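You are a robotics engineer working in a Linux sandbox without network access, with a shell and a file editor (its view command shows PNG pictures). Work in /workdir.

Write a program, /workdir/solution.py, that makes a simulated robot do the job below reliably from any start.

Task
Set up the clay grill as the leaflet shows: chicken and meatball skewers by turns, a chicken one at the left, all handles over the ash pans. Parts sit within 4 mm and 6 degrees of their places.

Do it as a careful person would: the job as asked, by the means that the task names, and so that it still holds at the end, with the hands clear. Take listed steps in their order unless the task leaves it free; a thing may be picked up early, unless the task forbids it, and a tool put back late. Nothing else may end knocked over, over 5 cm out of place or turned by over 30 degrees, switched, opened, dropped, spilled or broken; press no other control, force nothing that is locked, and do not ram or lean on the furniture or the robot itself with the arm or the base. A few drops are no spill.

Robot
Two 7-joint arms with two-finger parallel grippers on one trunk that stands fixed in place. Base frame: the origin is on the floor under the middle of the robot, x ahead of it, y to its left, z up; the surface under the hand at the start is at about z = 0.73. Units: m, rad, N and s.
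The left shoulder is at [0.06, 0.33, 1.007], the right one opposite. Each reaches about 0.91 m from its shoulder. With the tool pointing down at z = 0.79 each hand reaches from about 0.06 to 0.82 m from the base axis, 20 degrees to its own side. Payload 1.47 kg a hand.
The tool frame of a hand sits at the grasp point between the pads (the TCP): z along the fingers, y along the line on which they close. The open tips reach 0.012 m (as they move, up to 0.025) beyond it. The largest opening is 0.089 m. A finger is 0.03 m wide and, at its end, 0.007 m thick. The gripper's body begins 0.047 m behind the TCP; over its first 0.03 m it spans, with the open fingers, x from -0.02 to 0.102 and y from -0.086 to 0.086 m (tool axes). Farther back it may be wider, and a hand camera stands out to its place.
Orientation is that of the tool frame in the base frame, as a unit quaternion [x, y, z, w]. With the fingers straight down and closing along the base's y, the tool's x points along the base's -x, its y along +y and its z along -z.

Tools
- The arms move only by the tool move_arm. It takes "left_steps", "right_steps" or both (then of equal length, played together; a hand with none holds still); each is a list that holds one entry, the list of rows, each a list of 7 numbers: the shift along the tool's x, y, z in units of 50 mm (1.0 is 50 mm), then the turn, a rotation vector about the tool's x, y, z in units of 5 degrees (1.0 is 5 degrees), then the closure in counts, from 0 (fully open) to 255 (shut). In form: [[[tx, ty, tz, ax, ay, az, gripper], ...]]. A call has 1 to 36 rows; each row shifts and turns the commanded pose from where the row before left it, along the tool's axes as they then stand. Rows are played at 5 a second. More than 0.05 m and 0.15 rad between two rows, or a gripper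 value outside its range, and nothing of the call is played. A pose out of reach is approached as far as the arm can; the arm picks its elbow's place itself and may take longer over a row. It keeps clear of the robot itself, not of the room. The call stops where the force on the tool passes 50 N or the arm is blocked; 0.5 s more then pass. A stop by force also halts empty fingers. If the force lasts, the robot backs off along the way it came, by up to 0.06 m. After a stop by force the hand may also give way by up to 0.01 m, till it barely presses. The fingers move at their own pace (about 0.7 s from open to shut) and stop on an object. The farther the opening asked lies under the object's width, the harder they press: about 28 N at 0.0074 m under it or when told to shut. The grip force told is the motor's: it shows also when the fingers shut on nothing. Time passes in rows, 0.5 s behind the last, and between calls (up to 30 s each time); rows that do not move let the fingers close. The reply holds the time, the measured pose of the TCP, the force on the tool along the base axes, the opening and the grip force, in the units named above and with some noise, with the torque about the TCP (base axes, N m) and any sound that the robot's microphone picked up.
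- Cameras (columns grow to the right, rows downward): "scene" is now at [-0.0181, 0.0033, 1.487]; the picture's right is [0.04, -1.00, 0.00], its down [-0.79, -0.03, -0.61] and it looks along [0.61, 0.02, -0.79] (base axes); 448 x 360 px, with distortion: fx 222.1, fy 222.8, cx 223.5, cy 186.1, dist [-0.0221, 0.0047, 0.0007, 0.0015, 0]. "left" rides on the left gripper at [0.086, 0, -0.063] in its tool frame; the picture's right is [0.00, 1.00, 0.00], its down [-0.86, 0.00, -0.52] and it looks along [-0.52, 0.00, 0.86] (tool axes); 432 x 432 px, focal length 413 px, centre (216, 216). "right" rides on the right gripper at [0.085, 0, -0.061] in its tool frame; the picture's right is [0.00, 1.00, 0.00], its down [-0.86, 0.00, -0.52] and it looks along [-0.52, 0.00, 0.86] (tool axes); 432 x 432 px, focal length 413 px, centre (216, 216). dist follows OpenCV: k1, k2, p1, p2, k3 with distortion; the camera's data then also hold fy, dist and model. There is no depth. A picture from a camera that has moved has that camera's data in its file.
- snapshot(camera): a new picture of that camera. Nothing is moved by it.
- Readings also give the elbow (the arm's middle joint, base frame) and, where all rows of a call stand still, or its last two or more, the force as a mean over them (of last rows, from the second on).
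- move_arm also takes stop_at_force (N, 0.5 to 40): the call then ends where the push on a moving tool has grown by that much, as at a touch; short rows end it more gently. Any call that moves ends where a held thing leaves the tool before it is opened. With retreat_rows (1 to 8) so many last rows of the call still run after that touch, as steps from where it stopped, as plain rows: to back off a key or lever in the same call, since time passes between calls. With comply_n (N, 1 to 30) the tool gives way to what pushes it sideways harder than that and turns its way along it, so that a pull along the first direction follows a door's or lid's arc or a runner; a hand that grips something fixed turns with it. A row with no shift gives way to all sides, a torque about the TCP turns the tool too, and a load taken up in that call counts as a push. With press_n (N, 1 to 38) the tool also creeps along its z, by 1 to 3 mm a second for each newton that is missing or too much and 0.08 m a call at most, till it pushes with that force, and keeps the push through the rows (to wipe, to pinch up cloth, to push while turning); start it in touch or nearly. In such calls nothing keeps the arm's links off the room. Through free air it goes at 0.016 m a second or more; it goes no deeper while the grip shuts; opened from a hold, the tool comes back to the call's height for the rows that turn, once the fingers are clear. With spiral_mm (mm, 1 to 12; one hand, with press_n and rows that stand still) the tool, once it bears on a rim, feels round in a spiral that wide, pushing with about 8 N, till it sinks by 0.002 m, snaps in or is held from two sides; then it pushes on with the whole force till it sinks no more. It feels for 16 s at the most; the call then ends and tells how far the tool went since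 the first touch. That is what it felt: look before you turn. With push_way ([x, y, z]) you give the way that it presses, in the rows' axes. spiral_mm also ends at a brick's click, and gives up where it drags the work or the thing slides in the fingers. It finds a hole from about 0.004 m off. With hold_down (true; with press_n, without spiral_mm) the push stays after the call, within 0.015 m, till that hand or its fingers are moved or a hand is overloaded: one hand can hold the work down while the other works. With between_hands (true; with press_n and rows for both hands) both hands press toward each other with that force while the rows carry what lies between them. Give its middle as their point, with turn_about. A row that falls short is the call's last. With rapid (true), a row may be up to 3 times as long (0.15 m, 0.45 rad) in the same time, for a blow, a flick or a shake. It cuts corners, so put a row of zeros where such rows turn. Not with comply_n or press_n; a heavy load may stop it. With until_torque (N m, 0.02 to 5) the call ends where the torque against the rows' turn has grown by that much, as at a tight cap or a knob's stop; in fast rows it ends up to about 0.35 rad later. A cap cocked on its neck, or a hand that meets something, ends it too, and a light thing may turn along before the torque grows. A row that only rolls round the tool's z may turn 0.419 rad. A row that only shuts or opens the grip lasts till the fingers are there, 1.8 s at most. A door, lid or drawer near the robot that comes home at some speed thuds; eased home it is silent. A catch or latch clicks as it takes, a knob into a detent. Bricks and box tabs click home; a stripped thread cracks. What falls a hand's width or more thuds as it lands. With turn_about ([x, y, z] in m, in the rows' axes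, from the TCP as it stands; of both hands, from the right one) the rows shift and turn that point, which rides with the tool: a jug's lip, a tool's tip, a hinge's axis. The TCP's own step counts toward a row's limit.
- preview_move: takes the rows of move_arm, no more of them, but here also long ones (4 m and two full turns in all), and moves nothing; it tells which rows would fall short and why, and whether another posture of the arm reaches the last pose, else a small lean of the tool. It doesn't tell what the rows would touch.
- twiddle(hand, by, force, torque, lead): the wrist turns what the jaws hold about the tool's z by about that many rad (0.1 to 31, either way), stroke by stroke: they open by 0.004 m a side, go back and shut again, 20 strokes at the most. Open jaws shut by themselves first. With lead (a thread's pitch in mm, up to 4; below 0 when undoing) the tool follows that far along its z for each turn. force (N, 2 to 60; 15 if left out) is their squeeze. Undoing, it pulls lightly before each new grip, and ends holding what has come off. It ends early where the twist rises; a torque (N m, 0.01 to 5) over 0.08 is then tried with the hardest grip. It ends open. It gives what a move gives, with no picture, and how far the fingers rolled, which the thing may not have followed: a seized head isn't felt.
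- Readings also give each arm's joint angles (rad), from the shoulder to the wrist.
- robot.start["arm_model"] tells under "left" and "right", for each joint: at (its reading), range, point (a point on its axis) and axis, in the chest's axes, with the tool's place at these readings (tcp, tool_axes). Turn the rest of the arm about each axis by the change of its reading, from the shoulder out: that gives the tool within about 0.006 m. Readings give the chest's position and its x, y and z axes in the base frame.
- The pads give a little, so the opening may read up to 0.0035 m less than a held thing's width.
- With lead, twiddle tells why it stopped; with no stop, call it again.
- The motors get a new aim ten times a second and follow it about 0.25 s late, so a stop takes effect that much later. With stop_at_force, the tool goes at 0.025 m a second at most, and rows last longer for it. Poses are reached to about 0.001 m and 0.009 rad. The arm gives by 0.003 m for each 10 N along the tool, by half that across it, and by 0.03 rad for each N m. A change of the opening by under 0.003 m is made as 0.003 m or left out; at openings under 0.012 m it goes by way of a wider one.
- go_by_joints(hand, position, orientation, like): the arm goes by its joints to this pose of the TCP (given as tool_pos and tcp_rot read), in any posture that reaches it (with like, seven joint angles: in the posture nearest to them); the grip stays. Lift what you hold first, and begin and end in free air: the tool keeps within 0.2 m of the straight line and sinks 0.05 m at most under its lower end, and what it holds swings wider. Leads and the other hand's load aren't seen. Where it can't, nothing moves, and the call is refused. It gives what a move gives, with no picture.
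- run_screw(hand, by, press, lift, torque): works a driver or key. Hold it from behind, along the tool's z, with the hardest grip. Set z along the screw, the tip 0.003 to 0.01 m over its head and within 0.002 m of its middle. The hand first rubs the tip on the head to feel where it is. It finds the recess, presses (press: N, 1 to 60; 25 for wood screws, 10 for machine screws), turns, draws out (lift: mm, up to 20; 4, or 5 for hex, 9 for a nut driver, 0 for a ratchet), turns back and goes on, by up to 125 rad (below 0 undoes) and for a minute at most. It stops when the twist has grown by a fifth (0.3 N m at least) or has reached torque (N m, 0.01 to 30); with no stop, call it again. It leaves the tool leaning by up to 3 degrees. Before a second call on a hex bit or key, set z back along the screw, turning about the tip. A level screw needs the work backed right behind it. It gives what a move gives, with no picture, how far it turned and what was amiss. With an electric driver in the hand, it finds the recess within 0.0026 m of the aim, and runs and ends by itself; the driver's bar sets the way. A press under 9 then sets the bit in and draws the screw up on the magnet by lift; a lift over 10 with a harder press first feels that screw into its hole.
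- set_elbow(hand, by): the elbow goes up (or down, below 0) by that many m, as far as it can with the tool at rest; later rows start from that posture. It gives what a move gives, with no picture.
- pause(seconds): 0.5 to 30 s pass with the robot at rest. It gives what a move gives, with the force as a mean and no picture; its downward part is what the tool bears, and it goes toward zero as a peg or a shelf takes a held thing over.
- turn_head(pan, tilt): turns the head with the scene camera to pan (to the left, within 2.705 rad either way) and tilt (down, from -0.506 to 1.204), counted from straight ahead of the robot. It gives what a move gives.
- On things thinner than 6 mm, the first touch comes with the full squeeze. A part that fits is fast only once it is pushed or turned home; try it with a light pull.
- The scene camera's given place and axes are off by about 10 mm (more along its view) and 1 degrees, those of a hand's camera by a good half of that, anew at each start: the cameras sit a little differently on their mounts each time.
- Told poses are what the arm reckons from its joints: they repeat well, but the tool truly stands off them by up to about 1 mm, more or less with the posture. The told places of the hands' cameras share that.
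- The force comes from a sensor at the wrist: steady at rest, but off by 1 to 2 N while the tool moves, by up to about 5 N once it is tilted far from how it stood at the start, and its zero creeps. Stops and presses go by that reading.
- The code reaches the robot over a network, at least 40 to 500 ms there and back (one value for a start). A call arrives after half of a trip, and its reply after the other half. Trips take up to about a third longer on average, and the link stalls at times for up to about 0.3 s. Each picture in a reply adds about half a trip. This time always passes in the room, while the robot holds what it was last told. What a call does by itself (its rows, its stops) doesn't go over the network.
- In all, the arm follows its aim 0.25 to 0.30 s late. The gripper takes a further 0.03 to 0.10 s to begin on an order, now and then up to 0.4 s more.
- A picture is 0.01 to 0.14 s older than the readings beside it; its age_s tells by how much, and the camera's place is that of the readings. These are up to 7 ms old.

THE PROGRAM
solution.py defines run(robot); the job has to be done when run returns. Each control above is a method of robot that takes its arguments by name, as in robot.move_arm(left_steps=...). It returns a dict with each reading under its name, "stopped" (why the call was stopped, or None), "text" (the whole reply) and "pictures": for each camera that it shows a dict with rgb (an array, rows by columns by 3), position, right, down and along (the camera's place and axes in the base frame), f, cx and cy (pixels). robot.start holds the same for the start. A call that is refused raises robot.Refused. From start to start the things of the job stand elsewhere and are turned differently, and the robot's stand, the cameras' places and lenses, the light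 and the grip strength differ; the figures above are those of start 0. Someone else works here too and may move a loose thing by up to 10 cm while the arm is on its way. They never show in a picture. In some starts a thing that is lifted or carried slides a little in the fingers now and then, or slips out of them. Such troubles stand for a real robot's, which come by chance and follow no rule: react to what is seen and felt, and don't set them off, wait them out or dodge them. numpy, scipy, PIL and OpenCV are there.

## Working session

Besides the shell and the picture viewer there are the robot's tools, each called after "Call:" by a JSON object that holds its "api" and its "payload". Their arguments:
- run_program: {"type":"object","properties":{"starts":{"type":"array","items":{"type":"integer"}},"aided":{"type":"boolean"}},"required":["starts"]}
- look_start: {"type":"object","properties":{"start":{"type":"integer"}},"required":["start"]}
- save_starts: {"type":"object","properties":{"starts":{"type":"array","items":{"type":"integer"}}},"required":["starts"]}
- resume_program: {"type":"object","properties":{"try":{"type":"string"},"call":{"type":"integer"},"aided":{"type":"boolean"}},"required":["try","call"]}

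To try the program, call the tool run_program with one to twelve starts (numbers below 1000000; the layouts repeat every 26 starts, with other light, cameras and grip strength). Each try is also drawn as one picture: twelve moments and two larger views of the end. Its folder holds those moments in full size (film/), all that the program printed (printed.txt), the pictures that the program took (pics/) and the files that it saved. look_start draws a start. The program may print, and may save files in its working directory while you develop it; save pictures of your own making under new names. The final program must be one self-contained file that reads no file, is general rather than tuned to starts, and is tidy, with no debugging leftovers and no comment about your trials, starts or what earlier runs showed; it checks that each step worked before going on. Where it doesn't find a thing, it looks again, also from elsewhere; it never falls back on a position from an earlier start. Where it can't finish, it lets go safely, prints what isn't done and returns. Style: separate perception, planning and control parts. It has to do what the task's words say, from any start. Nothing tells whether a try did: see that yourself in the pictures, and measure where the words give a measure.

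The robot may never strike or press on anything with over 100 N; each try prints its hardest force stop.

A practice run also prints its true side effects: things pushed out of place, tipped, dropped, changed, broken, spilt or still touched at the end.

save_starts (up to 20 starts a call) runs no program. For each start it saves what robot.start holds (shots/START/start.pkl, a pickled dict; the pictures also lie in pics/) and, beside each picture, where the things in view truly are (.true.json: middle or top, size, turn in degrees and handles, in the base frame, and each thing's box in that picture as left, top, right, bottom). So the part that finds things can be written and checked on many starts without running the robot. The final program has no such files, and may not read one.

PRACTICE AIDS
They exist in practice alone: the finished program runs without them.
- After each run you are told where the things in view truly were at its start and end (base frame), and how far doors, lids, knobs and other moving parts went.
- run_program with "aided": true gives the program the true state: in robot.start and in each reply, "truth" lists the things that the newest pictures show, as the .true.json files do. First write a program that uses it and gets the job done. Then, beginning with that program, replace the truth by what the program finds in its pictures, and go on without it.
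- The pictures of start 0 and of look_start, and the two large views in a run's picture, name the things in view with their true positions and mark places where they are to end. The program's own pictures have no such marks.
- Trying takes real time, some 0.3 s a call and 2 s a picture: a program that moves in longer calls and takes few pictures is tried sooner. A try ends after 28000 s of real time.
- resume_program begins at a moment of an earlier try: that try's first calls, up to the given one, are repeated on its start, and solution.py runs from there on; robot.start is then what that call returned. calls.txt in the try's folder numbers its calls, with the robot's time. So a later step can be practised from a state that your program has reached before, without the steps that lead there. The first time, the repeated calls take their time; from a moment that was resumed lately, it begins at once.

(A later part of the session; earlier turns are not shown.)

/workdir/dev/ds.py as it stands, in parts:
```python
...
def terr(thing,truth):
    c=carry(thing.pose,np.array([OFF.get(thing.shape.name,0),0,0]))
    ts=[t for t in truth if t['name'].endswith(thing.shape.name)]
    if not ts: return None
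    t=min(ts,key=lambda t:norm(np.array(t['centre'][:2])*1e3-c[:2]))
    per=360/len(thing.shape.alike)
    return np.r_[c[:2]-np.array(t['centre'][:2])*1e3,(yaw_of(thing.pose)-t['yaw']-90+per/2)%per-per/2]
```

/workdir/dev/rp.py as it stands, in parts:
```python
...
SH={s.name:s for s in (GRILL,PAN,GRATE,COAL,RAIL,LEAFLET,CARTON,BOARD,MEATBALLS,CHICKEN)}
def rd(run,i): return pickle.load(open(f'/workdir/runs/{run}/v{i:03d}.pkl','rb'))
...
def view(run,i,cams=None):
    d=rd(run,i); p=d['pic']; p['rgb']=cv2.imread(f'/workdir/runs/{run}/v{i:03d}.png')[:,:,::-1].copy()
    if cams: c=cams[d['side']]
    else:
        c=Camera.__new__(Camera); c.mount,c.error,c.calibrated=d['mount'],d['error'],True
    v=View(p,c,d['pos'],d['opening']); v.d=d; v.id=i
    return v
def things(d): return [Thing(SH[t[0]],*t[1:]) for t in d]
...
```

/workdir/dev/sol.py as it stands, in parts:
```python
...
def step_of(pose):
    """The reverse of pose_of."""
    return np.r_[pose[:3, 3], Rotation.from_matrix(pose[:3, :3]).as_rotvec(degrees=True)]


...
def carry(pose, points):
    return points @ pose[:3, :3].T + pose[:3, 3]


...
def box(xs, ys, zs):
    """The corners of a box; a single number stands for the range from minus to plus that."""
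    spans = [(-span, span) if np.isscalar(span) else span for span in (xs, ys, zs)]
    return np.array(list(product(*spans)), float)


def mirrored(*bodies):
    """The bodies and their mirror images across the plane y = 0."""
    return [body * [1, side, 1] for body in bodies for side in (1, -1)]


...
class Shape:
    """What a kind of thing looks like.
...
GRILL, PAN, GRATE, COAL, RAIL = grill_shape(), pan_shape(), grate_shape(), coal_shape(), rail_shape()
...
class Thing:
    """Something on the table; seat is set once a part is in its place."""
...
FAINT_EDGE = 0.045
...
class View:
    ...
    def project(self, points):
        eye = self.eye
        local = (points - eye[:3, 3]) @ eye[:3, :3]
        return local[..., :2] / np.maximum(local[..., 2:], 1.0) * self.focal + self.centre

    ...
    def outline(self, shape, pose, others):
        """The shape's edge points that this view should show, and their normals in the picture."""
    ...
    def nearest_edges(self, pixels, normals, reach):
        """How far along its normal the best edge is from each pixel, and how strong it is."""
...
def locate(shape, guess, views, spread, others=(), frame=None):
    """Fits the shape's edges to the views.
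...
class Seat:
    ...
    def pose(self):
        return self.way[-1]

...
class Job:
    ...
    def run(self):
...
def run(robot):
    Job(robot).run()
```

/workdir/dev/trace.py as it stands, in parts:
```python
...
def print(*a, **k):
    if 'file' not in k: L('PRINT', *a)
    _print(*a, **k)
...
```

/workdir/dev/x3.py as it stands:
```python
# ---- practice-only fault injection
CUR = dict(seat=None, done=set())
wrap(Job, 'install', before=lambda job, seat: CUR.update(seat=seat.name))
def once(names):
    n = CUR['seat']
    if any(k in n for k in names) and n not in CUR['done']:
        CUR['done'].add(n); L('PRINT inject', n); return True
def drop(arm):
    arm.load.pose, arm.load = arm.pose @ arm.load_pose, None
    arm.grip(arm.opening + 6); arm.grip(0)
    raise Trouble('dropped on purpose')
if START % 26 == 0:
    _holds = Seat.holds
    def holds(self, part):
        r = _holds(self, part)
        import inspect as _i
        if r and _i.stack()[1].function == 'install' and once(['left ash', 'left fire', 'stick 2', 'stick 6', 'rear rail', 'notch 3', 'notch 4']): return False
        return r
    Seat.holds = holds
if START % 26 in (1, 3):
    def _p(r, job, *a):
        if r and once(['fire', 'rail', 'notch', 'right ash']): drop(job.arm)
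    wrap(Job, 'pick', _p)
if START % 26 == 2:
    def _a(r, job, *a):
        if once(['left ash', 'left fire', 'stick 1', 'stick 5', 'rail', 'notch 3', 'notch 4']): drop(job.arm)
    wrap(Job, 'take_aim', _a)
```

Call:
{"api": "run_program", "payload": {"starts": [26,27,28,29], "aided": true}}

```text
start 26: the program ran to its end; ended at 1196 s after 601 calls; force stops 0; side effects: none; picture: runs/013_start26/film.png
truly, at the start (base frame, m): clay grill middle [0.624, 0.066, 0.787], turned -92.0 degrees; ash pan middle [0.572, 0.506, 0.742], turned -111.0 degrees; fire grate middle [0.763, 0.502, 0.74], turned -96.0 degrees; charcoal stick middle [0.754, 0.285, 0.744], turned -94.0 degrees; charcoal stick middle [0.782, 0.4, 0.744], turned -93.0 degrees; skewer rail middle [0.419, 0.172, 0.741], turned -107.0 degrees; ash pan middle [0.568, -0.422, 0.742], turned -95.0 degrees; fire grate middle [0.786, -0.372, 0.74], turned -77.0 degrees; charcoal stick middle [0.757, -0.062, 0.744], turned -54.0 degrees; charcoal stick middle [0.754, -0.199, 0.744], turned -63.0 degrees; charcoal stick middle [0.888, -0.212, 0.744], turned -105.0 degrees; skewer rail middle [0.478, -0.121, 0.741], turned -91.0 degrees; chicken skewer middle [0.614, 0.376, 0.748], turned -90.0 degrees; meatball skewer middle [0.605, -0.152, 0.748], turned -85.0 degrees; chicken skewer middle [0.614, 0.322, 0.748], turned -90.0 degrees; meatball skewer middle [0.61, -0.205, 0.748], turned -85.0 degrees
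truly, at the end (base frame, m): clay grill middle [0.624, 0.066, 0.787], turned -92.0 degrees; ash pan middle [0.601, 0.133, 0.777], turned -92.0 degrees; fire grate middle [0.628, 0.132, 0.8], turned -92.0 degrees; charcoal stick middle [0.626, 0.092, 0.811], turned 88.0 degrees; charcoal stick middle [0.629, 0.174, 0.811], turned 88.0 degrees; charcoal stick middle [0.628, 0.133, 0.811], turned 87.0 degrees; skewer rail middle [0.579, 0.069, 0.846], turned -92.0 degrees; ash pan middle [0.596, 0.0, 0.777], turned -92.0 degrees; fire grate middle [0.622, 0.0, 0.8], turned -92.0 degrees; charcoal stick middle [0.624, 0.039, 0.811], turned -92.0 degrees; charcoal stick middle [0.62, -0.041, 0.811], turned 88.0 degrees; charcoal stick middle [0.622, -0.002, 0.811], turned 88.0 degrees; skewer rail middle [0.67, 0.064, 0.846], turned -92.0 degrees; chicken skewer middle [0.614, 0.176, 0.85], turned -92.0 degrees; meatball skewer middle [0.605, -0.043, 0.85], turned -93.0 degrees; chicken skewer middle [0.609, 0.088, 0.85], turned -93.0 degrees
right ash pan: it slipped out of the fingers
charcoal stick 3: it is not where it was
charcoal stick 5: it is not where it was
The grill is set up.
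sim 1196s calls 601 views 109 wall 1887s

start 27: the program ran to its end; ended at 1336 s after 763 calls; force stops 0; side effects: none; picture: runs/013_start27/film.png
truly, at the start (base frame, m): clay grill middle [0.609, 0.04, 0.787], turned -94.0 degrees; ash pan middle [0.488, 0.494, 0.742], turned -99.0 degrees; fire grate middle [0.768, 0.505, 0.74], turned -67.0 degrees; charcoal stick middle [0.77, 0.313, 0.744], turned -99.0 degrees; charcoal stick middle [0.775, 0.37, 0.744], turned -84.0 degrees; skewer rail middle [0.382, 0.138, 0.741], turned -102.0 degrees; ash pan middle [0.503, -0.394, 0.742], turned -80.0 degrees; fire grate middle [0.808, -0.374, 0.74], turned -68.0 degrees; charcoal stick middle [0.764, -0.084, 0.744], turned -104.0 degrees; charcoal stick middle [0.842, -0.188, 0.744], turned -113.0 degrees; charcoal stick middle [0.767, -0.239, 0.744], turned -95.0 degrees; skewer rail middle [0.47, -0.009, 0.741], turned -99.0 degrees; chicken skewer middle [0.615, 0.379, 0.748], turned -87.0 degrees; meatball skewer middle [0.62, -0.168, 0.748], turned -86.0 degrees; chicken skewer middle [0.618, 0.325, 0.748], turned -87.0 degrees; meatball skewer middle [0.624, -0.222, 0.748], turned -86.0 degrees
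truly, at the end (base frame, m): clay grill middle [0.609, 0.04, 0.787], turned -94.0 degrees; ash pan middle [0.587, 0.109, 0.777], turned -94.0 degrees; fire grate middle [0.614, 0.107, 0.8], turned -94.0 degrees; charcoal stick middle [0.611, 0.066, 0.811], turned 86.0 degrees; charcoal stick middle [0.616, 0.147, 0.811], turned 86.0 degrees; charcoal stick middle [0.613, 0.107, 0.811], turned -94.0 degrees; skewer rail middle [0.655, 0.037, 0.846], turned -94.0 degrees; ash pan middle [0.578, -0.026, 0.777], turned -94.0 degrees; fire grate middle [0.605, -0.027, 0.8], turned -94.0 degrees; charcoal stick middle [0.608, 0.013, 0.811], turned -93.0 degrees; charcoal stick middle [0.601, -0.067, 0.811], turned 86.0 degrees; charcoal stick middle [0.605, -0.028, 0.811], turned -94.0 degrees; skewer rail middle [0.493, -0.013, 0.736], turned -99.0 degrees; chicken skewer middle [0.615, 0.379, 0.748], turned -87.0 degrees; meatball skewer middle [0.62, -0.168, 0.748], turned -86.0 degrees; chicken skewer middle [0.618, 0.325, 0.748], turned -87.0 degrees
right ash pan: dropped on purpose
right fire grate: dropped on purpose
left fire grate: dropped on purpose
charcoal stick 5: it slipped out of the fingers
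rear rail: dropped on purpose
front rail: dropped on purpose
front rail: it is not where it was
front rail: it is not where it was
front rail: it is not where it was
front rail: it is not where it was
front rail: it is not where it was
front rail: it is not where it was
front rail: it is not where it was
front rail: it is not where it was
front rail: it is not where it was
front rail: it is not where it was
front rail: it is not where it was
Stopped: there is no way to take hold of a skewer rail.
Not done: front rail, chicken skewer in notch 1, chicken skewer in notch 3, chicken skewer in notch 5, meatball skewer in notch 2, meatball skewer in notch 4, meatball skewer in notch 6.
sim 1336s calls 763 views 194 wall 2054s

start 28: the program ran to its end; ended at 253 s after 141 calls; force stops 0; side effects: none; picture: runs/013_start28/film.png
truly, at the start (base frame, m): clay grill middle [0.638, 0.052, 0.787], turned -86.0 degrees; ash pan middle [0.477, 0.508, 0.742], turned -67.0 degrees; fire grate middle [0.828, 0.503, 0.74], turned -94.0 degrees; charcoal stick middle [0.757, 0.25, 0.744], turned -86.0 degrees; charcoal stick middle [0.76, 0.303, 0.744], turned -90.0 degrees; charcoal stick middle [0.797, 0.372, 0.744], turned -78.0 degrees; skewer rail middle [0.41, 0.109, 0.741], turned -82.0 degrees; ash pan middle [0.561, -0.425, 0.742], turned -103.0 degrees; fire grate middle [0.747, -0.401, 0.74], turned -98.0 degrees; charcoal stick middle [0.765, -0.147, 0.744], turned -94.0 degrees; charcoal stick middle [0.756, -0.207, 0.744], turned -85.0 degrees; charcoal stick middle [0.848, -0.231, 0.744], turned -98.0 degrees; skewer rail middle [0.482, -0.16, 0.741], turned -85.0 degrees; chicken skewer middle [0.602, 0.369, 0.748], turned -93.0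 degrees; meatball skewer middle [0.609, -0.168, 0.748], turned -83.0 degrees; chicken skewer middle [0.6, 0.315, 0.748], turned -93.0 degrees
truly, at the end (base frame, m): clay grill middle [0.638, 0.052, 0.787], turned -86.0 degrees; ash pan middle [0.459, 0.105, 0.756], turned -86.0 degrees; fire grate middle [0.828, 0.503, 0.74], turned -94.0 degrees; charcoal stick middle [0.757, 0.25, 0.744], turned -86.0 degrees; charcoal stick middle [0.76, 0.303, 0.744], turned -90.0 degrees; charcoal stick middle [0.797, 0.372, 0.744], turned -78.0 degrees; skewer rail middle [0.41, 0.109, 0.741], turned -82.0 degrees; ash pan middle [0.561, -0.425, 0.742], turned -103.0 degrees; fire grate middle [0.747, -0.401, 0.74], turned -98.0 degrees; charcoal stick middle [0.765, -0.147, 0.744], turned -94.0 degrees; charcoal stick middle [0.756, -0.207, 0.744], turned -85.0 degrees; charcoal stick middle [0.848, -0.231, 0.744], turned -98.0 degrees; skewer rail middle [0.482, -0.16, 0.741], turned -85.0 degrees; chicken skewer middle [0.602, 0.369, 0.748], turned -93.0 degrees; meatball skewer middle [0.609, -0.168, 0.748], turned -83.0 degrees; chicken skewer middle [0.6, 0.315, 0.748], turned -93.0 degrees
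left ash pan: dropped on purpose
Stopped: one ash pan is not to be found.
Not done: left ash pan, right ash pan, right fire grate, left fire grate, charcoal stick 1, charcoal stick 2, charcoal stick 3, charcoal stick 4, charcoal stick 5, charcoal stick 6, rear rail, front rail, chicken skewer in notch 1, chicken skewer in notch 3, chicken skewer in notch 5, meatball skewer in notch 2, meatball skewer in notch 4, meatball skewer in notch 6.
sim 253s calls 141 views 41 wall 364s

start 29: the program ran to its end; ended at 1143 s after 655 calls; force stops 0; side effects: none; picture: runs/013_start29/film.png
truly, at the start (base frame, m): clay grill middle [0.622, 0.061, 0.787], turned -88.0 degrees; ash pan middle [0.622, 0.51, 0.742], turned -125.0 degrees; fire grate middle [0.883, 0.414, 0.74], turned -72.0 degrees; charcoal stick middle [0.761, 0.23, 0.744], turned -97.0 degrees; charcoal stick middle [0.739, 0.289, 0.744], turned -94.0 degrees; charcoal stick middle [0.756, 0.382, 0.744], turned -106.0 degrees; skewer rail middle [0.417, 0.187, 0.741], turned -94.0 degrees; ash pan middle [0.595, -0.424, 0.742], turned -83.0 degrees; fire grate middle [0.892, -0.256, 0.74], turned -70.0 degrees; charcoal stick middle [0.756, -0.073, 0.744], turned -117.0 degrees; charcoal stick middle [0.76, -0.176, 0.744], turned -100.0 degrees; charcoal stick middle [0.756, -0.319, 0.744], turned -63.0 degrees; skewer rail middle [0.432, -0.123, 0.741], turned -70.0 degrees; chicken skewer middle [0.608, 0.376, 0.748], turned -94.0 degrees; meatball skewer middle [0.607, -0.163, 0.748], turned -93.0 degrees; chicken skewer middle [0.605, 0.322, 0.748], turned -94.0 degrees
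truly, at the end (base frame, m): clay grill middle [0.622, 0.061, 0.787], turned -88.0 degrees; ash pan middle [0.594, 0.127, 0.777], turned -88.0 degrees; fire grate middle [0.62, 0.128, 0.8], turned -89.0 degrees; charcoal stick middle [0.622, 0.088, 0.811], turned 92.0 degrees; charcoal stick middle [0.619, 0.168, 0.811], turned 91.0 degrees; charcoal stick middle [0.62, 0.128, 0.811], turned 91.0 degrees; skewer rail middle [0.576, 0.059, 0.846], turned -88.0 degrees; ash pan middle [0.598, -0.007, 0.777], turned -88.0 degrees; fire grate middle [0.624, -0.006, 0.8], turned -88.0 degrees; charcoal stick middle [0.622, 0.034, 0.811], turned 92.0 degrees; charcoal stick middle [0.625, -0.047, 0.811], turned -89.0 degrees; charcoal stick middle [0.624, -0.006, 0.811], turned 92.0 degrees; skewer rail middle [0.668, 0.061, 0.846], turned -88.0 degrees; chicken skewer middle [0.603, 0.17, 0.85], turned -88.0 degrees; meatball skewer middle [0.61, -0.05, 0.85], turned -88.0 degrees; chicken skewer middle [0.606, 0.083, 0.85], turned -88.0 degrees
right ash pan: the fingers did not get hold of it
right ash pan: dropped on purpose
right fire grate: dropped on purpose
left fire grate: dropped on purpose
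left fire grate: it slipped out of the fingers
rear rail: dropped on purpose
front rail: dropped on purpose
chicken skewer in notch 1: dropped on purpose
chicken skewer in notch 3: dropped on purpose
chicken skewer in notch 5: dropped on purpose
meatball skewer in notch 2: dropped on purpose
meatball skewer in notch 4: dropped on purpose
meatball skewer in notch 6: dropped on purpose
The grill is set up.
sim 1143s calls 655 views 131 wall 1819s
```

```bash
cd /workdir/dev; cat /tmp/t13_1.txt | cut -c1-220; python3 ev.py 013_start{26,29}; python3 ls.py 013_start26 | grep '!!' | cut -c1-700; python3 ls.py 013_start27 | grep 'rail' | cut -c1-700;  python3 ls.py 013_start29 | grep -E 'rail|chick|meat' | cut -c1-330
```

```text
n 20
n 40
FAIL orld10.pkl charcoal stick 6 moved charcoal stick [751. 142.  -3.] [array([751., 142.,  -3.])]
n 60
FAIL 012_start8/w meatball skewer in notch 6 moved meatball skewer [ 654. -113.    0.] [array([ 654., -113.,    0.])]
FAIL 012_start8/w charcoal stick 6 moved charcoal stick [732. -14.  27.] [array([732., -14.,  27.])]
n 80
FAIL 012_start9/w meatball skewer in notch 6 moved meatball skewer [ 670. -130.    6.] [array([ 670., -130.,    6.])]
n 100
FAIL 012_start9/w charcoal stick 6 moved charcoal stick [752. -68.   3.] [array([752., -68.,   3.])]
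n 120
FAIL 012_start6/w meatball skewer in notch 6 moved meatball skewer [ 691. -139.   -5.] [array([ 691., -139.,   -5.])]
n 140
n 160
n 180
FAIL 012_start6/w meatball skewer in notch 6 moved meatball skewer [ 712. -157.   -5.] [array([ 712., -157.,   -5.])]
n 200
FAIL 012_start8/w meatball skewer in notch 6 moved meatball skewer [ 700. -134.    0.] [array([ 700., -134.,    0.])]
FAIL 011_start1/w chicken skewer in notch 5 moved chicken skewer [650. 219.   3.] [array([650., 219.,   3.])]
n 220
FAIL 012_start4/w charcoal stick 6 moved charcoal stick [745. 166.  -7.] [array([745., 166.,  -7.])]
n 240
FAIL 012_start6/w meatball skewer in notch 6 moved meatball skewer [ 685. -130.   -5.] [array([ 685., -130.,   -5.])]
done 242
013_start26 n=15 grill moved [ 0.   0.  -0.4] | ash  2.1(-1,-1,-2) | fire 1.8(2,-1,0) | char 1.5(2,0,0) | skew 1.6(1,1,0) | chic 3.1(-2,-1,-2) | meat 2.6(-1,0,-2)
013_start29 n=15 grill moved [0.  0.  0.1] | ash  2.4(-2,0,-2) | fire 0.2(0,0,0) | char 0.8(1,0,0) | skew 1.3(0,-1,0) | chic 3.2(-2,-1,-2) | meat 2.7(-1,-1,-2)
#53 left ash pan | l d c1.0 w16 | l d c1.0 w16 v17:84 v18:76 G:0w0 T[-2.0 0.5 0.5] G:90 v19:83 !!inject left ash pan | l d c1.0 w16 v20:0w0 v21:68 G:0w0 f[-1.9 -0.7 0.3] G:90 v22:81
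#87 right ash pan | r d c0.9 w16 | r d c0.9 w16 v23:61 STOP in row 6 (right  held thing left t !!it slipped out of the fingers G:93 FOUND [('ash pan', ([509.9, -419.2, 730, 0, 0, -4.9]))] dropped ['ash pan'] | r d c0.9 w16 v26:62 v27:67(1.3 0.2 -0.9 0 -2.9 -0.1) G:0w0 f[-2.0 0.4 -0.4] G:90 v28:82
#136 left fire grate | l d c0.1 w45 | l d c0.1 w45 v32:85 v33:74 G:93 G:85 v34:88 !!inject left fire grate | l d c0.2 w45 v35:84 v36:77 G:91 G:85 v37:92(1.6 -0.7 0 0 0 0.1)
#192 coal 2 | l d c3.5 w51.5 | l d c3.5 w51.5 v41:100 v42:100 G:89 T[-0.1 0.2 0.8] G:89 v43:94 !!inject charcoal stick 2 | l d c3.6 w51.5 v44:99 v45:94 G:92 G:90 v46:95
#229 coal 3 | l s c2.9 w33 | l s c2.9 w33 v47:92 T[0.2 0.1 6.7] | l d c3.0 w51.5 v48:46w.46(1.0 9.0 0 0 0 -0.1) !!it is not where it was G:91 FOUND [('charcoal stick', ([720.5, 484.0, 730, 0, 0, -2.8]))] dropped ['charcoal stick'] | l d c3.0 w51.5 v51:95 v52:97(0.6 0 3.1 0 -0.8 0) G:98 G:89 v53:95
#303 coal 5 | r d c3.4 w51.5 | r d c3.4 w51.5 v58:0 !!it is not where it was G:93 FOUND [('charcoal stick', ([809.9, -239.6, 730, 0, 0, 25.9]))] dropped ['charcoal stick'] | r s c1.0 w33 v61:96 | r d c3.2 w51.5 v62:97 v63:90 G:89 G:93 v64:92
#344 coal 6 | r s c3.7 w33 | r s c3.7 w33 v65:97 T[0.5 -0.3 4.9] | r d c2.7 w51.5 v66:80(0.3 -0.5 0 0 0 2.0) v67:81(-1.4 0 2.9 0.1 -0.1 -0.1) G:92 G:93 v68:95 !!inject charcoal stick 6 | r d c3.1 w51.5 v69:97 v70:79 G:91 G:93 v71:96
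#390 rear rail | l d c1.9 w12 G:92 FOUND [('skewer rail', ([476.6, -122.1, 730, 0, 0, -0.9]))] dropped ['skewer rail'] | l d c1.9 w12 v74:95 v75:95 G:92 f[0.5 0.1 1.4] G:81(1.7 0.3 0 0 0 -0.1) v76:93 !!inject rear rail | l d c3.4 w12 v77:100 v78:95 G:94 G:82 v79:95
#475 chicken 3 | l d c1.0 w10 | l d c1.0 w10 v88:97 v89:85w.39 v89:89(-0.4 0.1 1.8 0 2.0 0) G:98 G:86 v90:97 !!inject chicken skewer in notch 3 | l d c0.9 w10 v91:91 | l d c0.7 w10 v92:90 v93:83w.46 G:95 G:86 v94:98
#548 meatball 4 | r d c1.1 w10 | r d c1.1 w10 v101:100 v102:93 G:97 G:88 v103:94 !!inject meatball skewer in notch 4 | r d c1.1 w10 v104:90 v105:85w.49 G:100 G:88 v106:95
#582 meatball 6 | r d c1.3 w10 | r d c1.3 w10 v107:100 v108:90 G:98 G:88 v109:73 !!The grill is set up.
#312 rear rail | r d c2.2 w12 G:85 FOUND [('skewer rail', ([382.2, 137.5, 730, 0, 0, -12.2]))] dropped ['skewer rail'] | l d c2.2 w12 v62:95 !!inject rear rail !!dropped on purpose G:94 FOUND [('skewer rail', ([382.2, 137.3, 730, 0, 0, -12.1]))] dropped ['skewer rail'] | l d c2.2 w12 v65:95 v66:97 G:89 G:83 v67:97
#352 front rail | l d c3.4 w12 G:90 FOUND [('skewer rail', ([470.1, -9.2, 730, 0, 0, -9.3]))] dropped ['skewer rail'] | l d c3.4 w12 v70:85 !!inject front rail !!dropped on purpose G:91 FOUND [('skewer rail', ([489.4, -11.8, 730, 0, 0, -9.2]))] dropped ['skewer rail'] | l d c9.0 w12 v73:44(-1.4 -1.8 0 0 0 0) !!it is not where it was G:90 FOUND [('skewer rail', ([489.4, -11.8, 730, 0, 0, -9.2]))] dropped ['skewer rail'] | r d c8.8 w12 v84:41(-1.2 -2.4 0 0 0 0.4) !!it is not where it was G:84 FOUND [('skewer rail', ([489.6, -12.0, 730, 0, 0, -9.2]))] dropped ['skewer rail'] | l d c9.0 w12 v95:48(-2.6 -2.2 0 0 0 0) !!it is not where it was G:92 FOUND [('skewer rail', ([489.3, -11.8, 730, 0, 0, 
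#382 rear rail | l d c1.7 w12 G:94 FOUND [('skewer rail', ([431.4, -123.5, 730, 0, 0, 20]))] dropped ['skewer rail'] | l d c1.7 w12 v82:99 !!inject rear rail !!dropped on purpose G:93(0.7 -1.7 0 0 0 -0.1) FOUND [('skewer rail', ([432.3, -125.4, 730, 0, 0, 19.3]))] dropped ['skewer rail'] | l d c1.7 w12 v85:99 v86:97 G:91 G:81 v8
#421 front rail | l d c2.2 w12 G:92 FOUND [('skewer rail', ([418.4, 186.3, 730, 0, 0, -4.6]))] dropped ['skewer rail'] | l d c2.2 w12 v90:92 !!inject front rail !!dropped on purpose G:92 FOUND [('skewer rail', ([419.0, 186.4, 730, 0, 0, -4.8]))] dropped ['skewer rail'] | l d c2.2 w12 v93:97 v94:100 G:91 G:88 v95:98
#459 chicken 1 | l d c1.2 w10 | l d c1.2 w10 v96:99 !!inject chicken skewer in notch 1 !!dropped on purpose G:92 FOUND [('chicken skewer', ([622.6, 377.3, 738.0, 0, 0, -1.9]))] dropped ['chicken skewer'] | l d c1.0 w10 v99:97(-0.3 -2.8 0 0 0 -1.9) v100:87 G:92 G:89 v101:72
#491 chicken 3 | l d c1.3 w10 | l d c1.3 w10 v102:97 !!inject chicken skewer in notch 3 !!dropped on purpose G:92 FOUND [('chicken skewer', ([619.0, 320.4, 738.0, 0, 0, -3.9]))] dropped ['chicken skewer'] | l d c1.0 w10 v105:98 v106:86 G:95 f[0.5 0.1 1.9] G:90 v107:96
#523 chicken 5 | l d c1.3 w10 | l d c1.3 w10 v108:97 !!inject chicken skewer in notch 5 !!dropped on purpose G:93 FOUND [('chicken skewer', ([616.1, 266.9, 738.0, 0, 0, -4.0]))] dropped ['chicken skewer'] | l d c1.1 w10 v111:94 v112:84w.44 v112:92(-2.1 0.1 2.6 0 -0.5 0.1) G:92 G:90 v113:91(1.6 0.3 0 0 0 0.1)
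#555 meatball 2 | r d c1.4 w10 | r d c1.4 w10 v114:98 !!inject meatball skewer in notch 2 !!dropped on purpose G:89(-0.4 1.6 0 0 0 0.1) FOUND [('meatball skewer', ([614.8, -272.3, 738.0, 0, 0, -3.1]))] dropped ['meatball skewer'] | r d c1.1 w10 v117:99 v118:80 G:94 G:88 v119:94
#589 meatball 4 | r d c1.2 w10 | r d c1.2 w10 v120:99 !!inject meatball skewer in notch 4 !!dropped on purpose G:88 FOUND [('meatball skewer', ([617.3, -218.3, 738.0, 0, 0, -3.3]))] dropped ['meatball skewer'] | r d c1.1 w10 v123:98 v124:75 G:97 G:86 v125:95
#621 meatball 6 | r d c1.2 w10 | r d c1.2 w10 v126:100 !!inject meatball skewer in notch 6 !!dropped on purpose G:89 FOUND [('meatball skewer', ([619.7, -165.0, 738.0, 0, 0, -3.1]))] dropped ['meatball skewer'] | r d c1.1 w10 v129:100 v130:87 G:95 G:85 v131:74 !!The grill is set up.
```

```bash
cd /workdir/dev; python3 rp.py 013_start26 3 1.15 23 27 89 93 105 66
```

```text
(no output)
```

View /tmp/m.png

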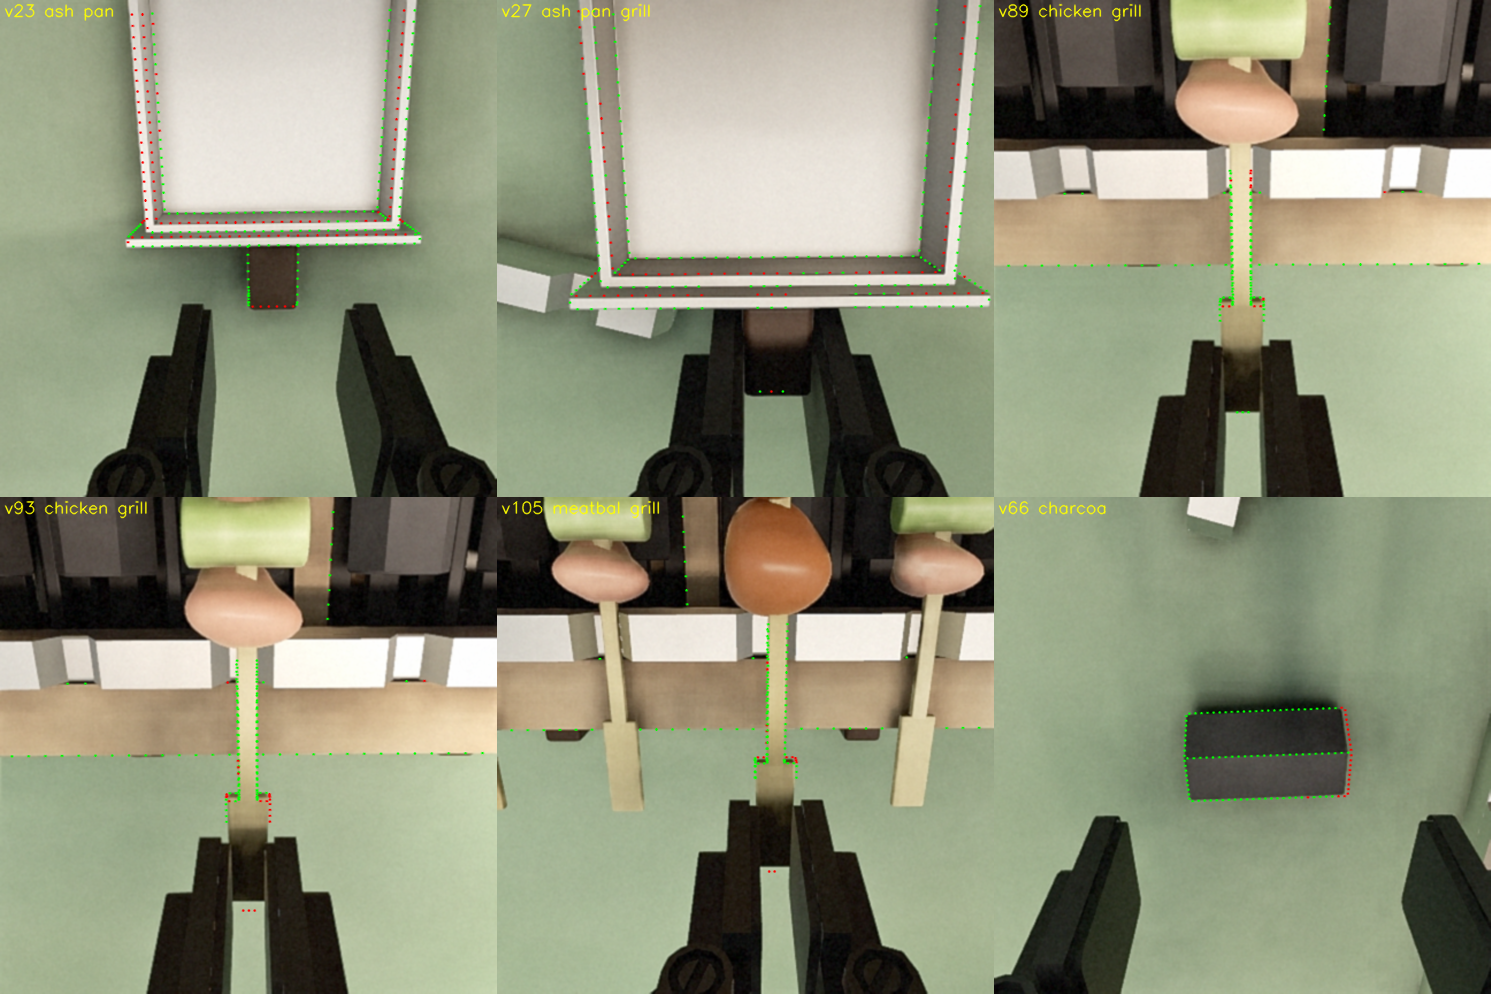

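```bash
cd /workdir/dev; cat > t14.py <<'E'
# depth/lateral error of the calibrated cameras at pick looks (parts lying on the table) and in hand
from rp import *
import sys
from multiprocessing import Pool
def job(run):
    n=len(glob.glob(f'/workdir/runs/{run}/v*.pkl')); R={'left':[],'right':[]}; err={}
    for i in range(15,n+1):
        d=rd(run,i); F=d['fits']
        if not F or F[0]['frame'] is not None or F[0]['shape'] not in('charcoal stick','fire grate','ash pan') or F[0]['pose'][2,3]>731: continue
        v=view(run,i); q=F[0]; sh=SH[q['shape']]
        f=locate(sh,q['pose'],[v],(2,2,3,0,0,1),things(q['others']))
        if f.match>0.6:
            e=terr(Thing(sh,f.pose),d['truth']) if d['truth'] else [0,0]
            R[d['side']].append((sh.name[:1],f.pose[2,3]-730,e[0],e[1])); err[d['side']]=step_of(d['error'])
    s=''
    for k in R:
        s+=f'\n{run[4:]} {k[0]} err {err[k].round(1)} dz '+' '.join(f'{c}:{np.median([r[1] for r in R[k] if r[0]==c]):.1f}' for c in 'afc' if any(r[0]==c for r in R[k]))+f' xy {np.median([r[2:] for r in R[k]],0).round(1)}'
    return s
if __name__=='__main__': print(*Pool(2).map(job,sys.argv[1:]))
E
OMP_NUM_THREADS=1 OPENBLAS_NUM_THREADS=1 python3 t14.py 011_start{1,2} 012_start{4,5,6,7,8,9} 013_start{26,27,29}; grep calibrated ../runs/013_start26/log.txt | cut -c1-200
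```

```text
start1 l err [  1.1  -1.6 -15.6   0.3   0.2   0.1] dz a:-0.2 f:0.0 c:0.1 xy [-0.1  0.1]
start1 r err [ 1.4 -1.2  3.9 -0.2 -0.3  0.2] dz a:-0.2 f:0.2 c:-0.2 xy [ 0.1 -0.4] 
start2 l err [ -3.3  -4.1 -10.8  -0.4  -0.   -0. ] dz a:0.5 f:1.4 c:1.0 xy [-0.6  0.2]
start2 r err [-1.1 -0.3 -7.8  0.1  0.6 -0.4] dz a:-0.3 f:0.3 c:0.5 xy [0.2 1.4] 
start4 l err [ 1.7 -9.2  9.4  0.1  0.8 -0.2] dz a:0.1 f:0.3 c:0.0 xy [-0.6 -0.1]
start4 r err [-0.   3.1 -8.6  0.6  0.6 -0. ] dz a:-0.6 f:0.2 c:-0.0 xy [-0.3  0.2] 
start5 l err [-1.8  1.2 -3.   0.1 -0.  -0.2] dz a:0.1 f:-0.1 c:0.2 xy [-1.1 -0.5]
start5 r err [ -0.5  -4.7 -14.3   0.4   0.1   0.3] dz a:-0.5 f:0.7 c:0.1 xy [-0.2  0.5] 
start6 l err [ 6.8  1.6 -1.5 -0.5  0.2 -0.3] dz a:-0.1 f:0.4 c:0.5 xy [-0.6  0.7]
start6 r err [ -4.1  -1.6 -10.6  -0.1   0.5  -0.1] dz a:0.2 f:0.2 c:0.1 xy [0.  0.2] 
start7 l err [ 7.8 -3.9 -9.3  0.2  0.5 -0.1] dz a:0.6 f:0.4 c:0.2 xy [-0.1 -0.3]
start7 r err [-0.7  2.7 -4.  -0.3 -0.1 -0.1] dz a:0.2 f:0.3 c:0.2 xy [ 0.5 -0.2] 
start8 l err [ 3.2  7.9 -1.4  1.   0.1  0.2] dz a:0.2 f:-0.2 c:0.3 xy [-0.4 -0.1]
start8 r err [-4.4 -1.6 -3.2  0.4  0.3 -0.2] dz a:-0.1 f:0.1 c:-0.2 xy [ 0.2 -0. ] 
start9 l err [ 0.2  2.2  3.2  1.   0.2 -0.2] dz a:-0.1 f:0.5 c:0.2 xy [0.3 0.2]
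start9 r err [-8.9  0.2  4.1  0.2  0.   0.1] dz a:0.9 f:1.1 c:1.0 xy [-0.1 -0.3] 
start26 l err [ 1.9 -5.4  2.  -0.2 -0.5  0.3] dz a:0.5 f:0.7 c:0.5 xy [ 0.1 -0.1]
start26 r err [-6.3  3.6 -5.9  0.3 -0.5  0.4] dz a:1.5 f:-0.1 c:-0.5 xy [-1.  -0.9] 
start27 l err [  0.9   0.5 -12.5   0.2   0.    0.1] dz a:-0.1 f:0.4 c:0.3 xy [-0.1 -0.4]
start27 r err [ 9.2 -1.4 -0.5 -0.1  0.2 -0.2] dz a:-0.4 f:-0.3 c:-0.3 xy [ 0.4 -0.1] 
start29 l err [  2.1  -0.9 -13.9   0.5   0.4   0.2] dz a:0.3 f:0.5 c:0.1 xy [ 1.6 -1.1]
start29 r err [-8.2  2.   8.4  0.6  0.2 -0.3] dz a:0.1 f:0.9 c:0.4 xy [ 0.4 -0.2]
[ 40   72.1] calibrated [-6.3 3.6 -5.9 0.3 -0.5 0.4] (array([623.8, 64.8, 729.1, 0.0, 0.0, -2.2]), np.float64(0.9451525685592893))
[ 53   99.7] calibrated [1.9 -5.4 2.0 -0.2 -0.5 0.3] (array([624.6, 65.5, 730.2, 0.0, 0.0, -2.3]), np.float64(0.9437350359138069))
```

```bash
cd /workdir/dev; cat > t15.py <<'E'
# refine model parameters by the edge residuals over many logged views
from rp import *
import sys,sol
kind=sys.argv[1]; runs=['011_start1','012_start4','012_start5','012_start7','012_start8','013_start26','013_start29']
def pan(p):
    yo,yi,h,fl,xi,ft,fh,fw,kl,kw,k0,k1=p
    nose = np.vstack([box([118.5], yo, (0, h)), box([126], 36.7, (2.5, 16))])
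    b=[box((0,118.5),yo,(0,fl)),box((0,xi),yi,(fl,h)),box((115.5,118.5),yi,(fl,h)),*mirrored(box((0,118.5),(yi,yo),(fl,h))),nose,box((-ft,0),fw,(0,fh)),box((-kl,-ft),kw,(k0,k1))]
    return Shape('ash pan',b,PAN.marks,14,3.0)
def sk(p):
    x0,x1,w,t,s,ts,ax=p
    return Shape('s',[box((x0,x1),w,(ax-t,ax+t)),box((x1,70),s,(ax-ts,ax+ts))],[],20,1.5,lumps=[box(37,12,(0,20))])
mk,P,names={'pan':(pan,[40,37,18.5,3.5,3,3,24.5,45,25,8,4.6,20.8],['ash pan']),'sk':(sk,[-100,-70,4.9,2,2.05,2.0,8.6],['chicken skewer','meatball skewer'])}[kind]
P=np.array(P,float); D=[]
for run in runs:
    k=0
    for i in range(15,len(glob.glob(f'/workdir/runs/{run}/v*.pkl'))+1):
        d=rd(run,i)
        for q in d['fits'][:2]:
            if q['shape'] in names and (kind=='pan' or i%2):
                D.append((view(run,i),q,things(q['others'])))
print(len(D))
sol.search_pose=lambda *a: np.zeros(6)
def score(P):
    sh=mk(P); tot=[]
    for v,q,o in D:
        sp=q['spread']; f=sol.locate(sh,q['pose'],[v],sp,o,q['frame'])
        pts,n=v.outline(sh,f.pose,o)
        if len(pts)>30:
            m,s=v.nearest_edges(v.project(carry(f.pose,pts)),n,2.0); tot.append((np.mean(np.exp(-m**2/2)*(s>FAINT_EDGE)),f.match,f.weakest))
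    return np.array(tot)
b=score(P); best=b[:,0].mean(); print(best,np.percentile(b[:,1:],(0,10,50),axis=0).T)
for st in (0.6,0.3):
    for k in range(len(P)):
        for sg in (1,-1):
            moved=False
            while True:
                Q=P.copy(); Q[k]+=sg*st
                try: s=score(Q)
                except Exception: break
                if s[:,0].mean()>best+0.002: P,best,b,moved=Q,s[:,0].mean(),s,True
                else: break
            if moved: break
    print(P,best,np.percentile(b[:,1:],(0,10,50),axis=0).T,flush=True)
E
export OMP_NUM_THREADS=1 OPENBLAS_NUM_THREADS=1; (timeout 550 python3 t15.py pan > /tmp/a.txt 2>&1 &  timeout 550 python3 t15.py sk > /tmp/b.txt 2>&1; wait); cat /tmp/a.txt /tmp/b.txt
```

```text
48
0.7241613717368028 [[0.61 0.66 0.78]
 [0.56 0.59 0.73]]
[40.  37.  18.5  2.9  3.   2.4 24.5 45.  25.   8.   4.6 21.4] 0.7613794499101767 [[0.53 0.74 0.82]
 [0.41 0.71 0.8 ]]
[39.7 37.  18.8  2.9  3.3  2.4 24.5 45.  25.   7.7  4.6 21.4] 0.7809219115215651 [[0.55 0.78 0.88]
 [0.39 0.76 0.81]]
71
0.8569282248968584 [[0.69 0.79 0.93]
 [0.54 0.62 0.86]]
[-99.4  -70.     4.9    2.     2.05   2.     8.6 ] 0.8595076237655201 [[0.7  0.81 0.94]
 [0.46 0.62 0.82]]
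[-99.4  -70.     4.9    2.     2.05   2.     8.6 ] 0.8595076237655201 [[0.7  0.81 0.94]
 [0.46 0.62 0.82]]
```

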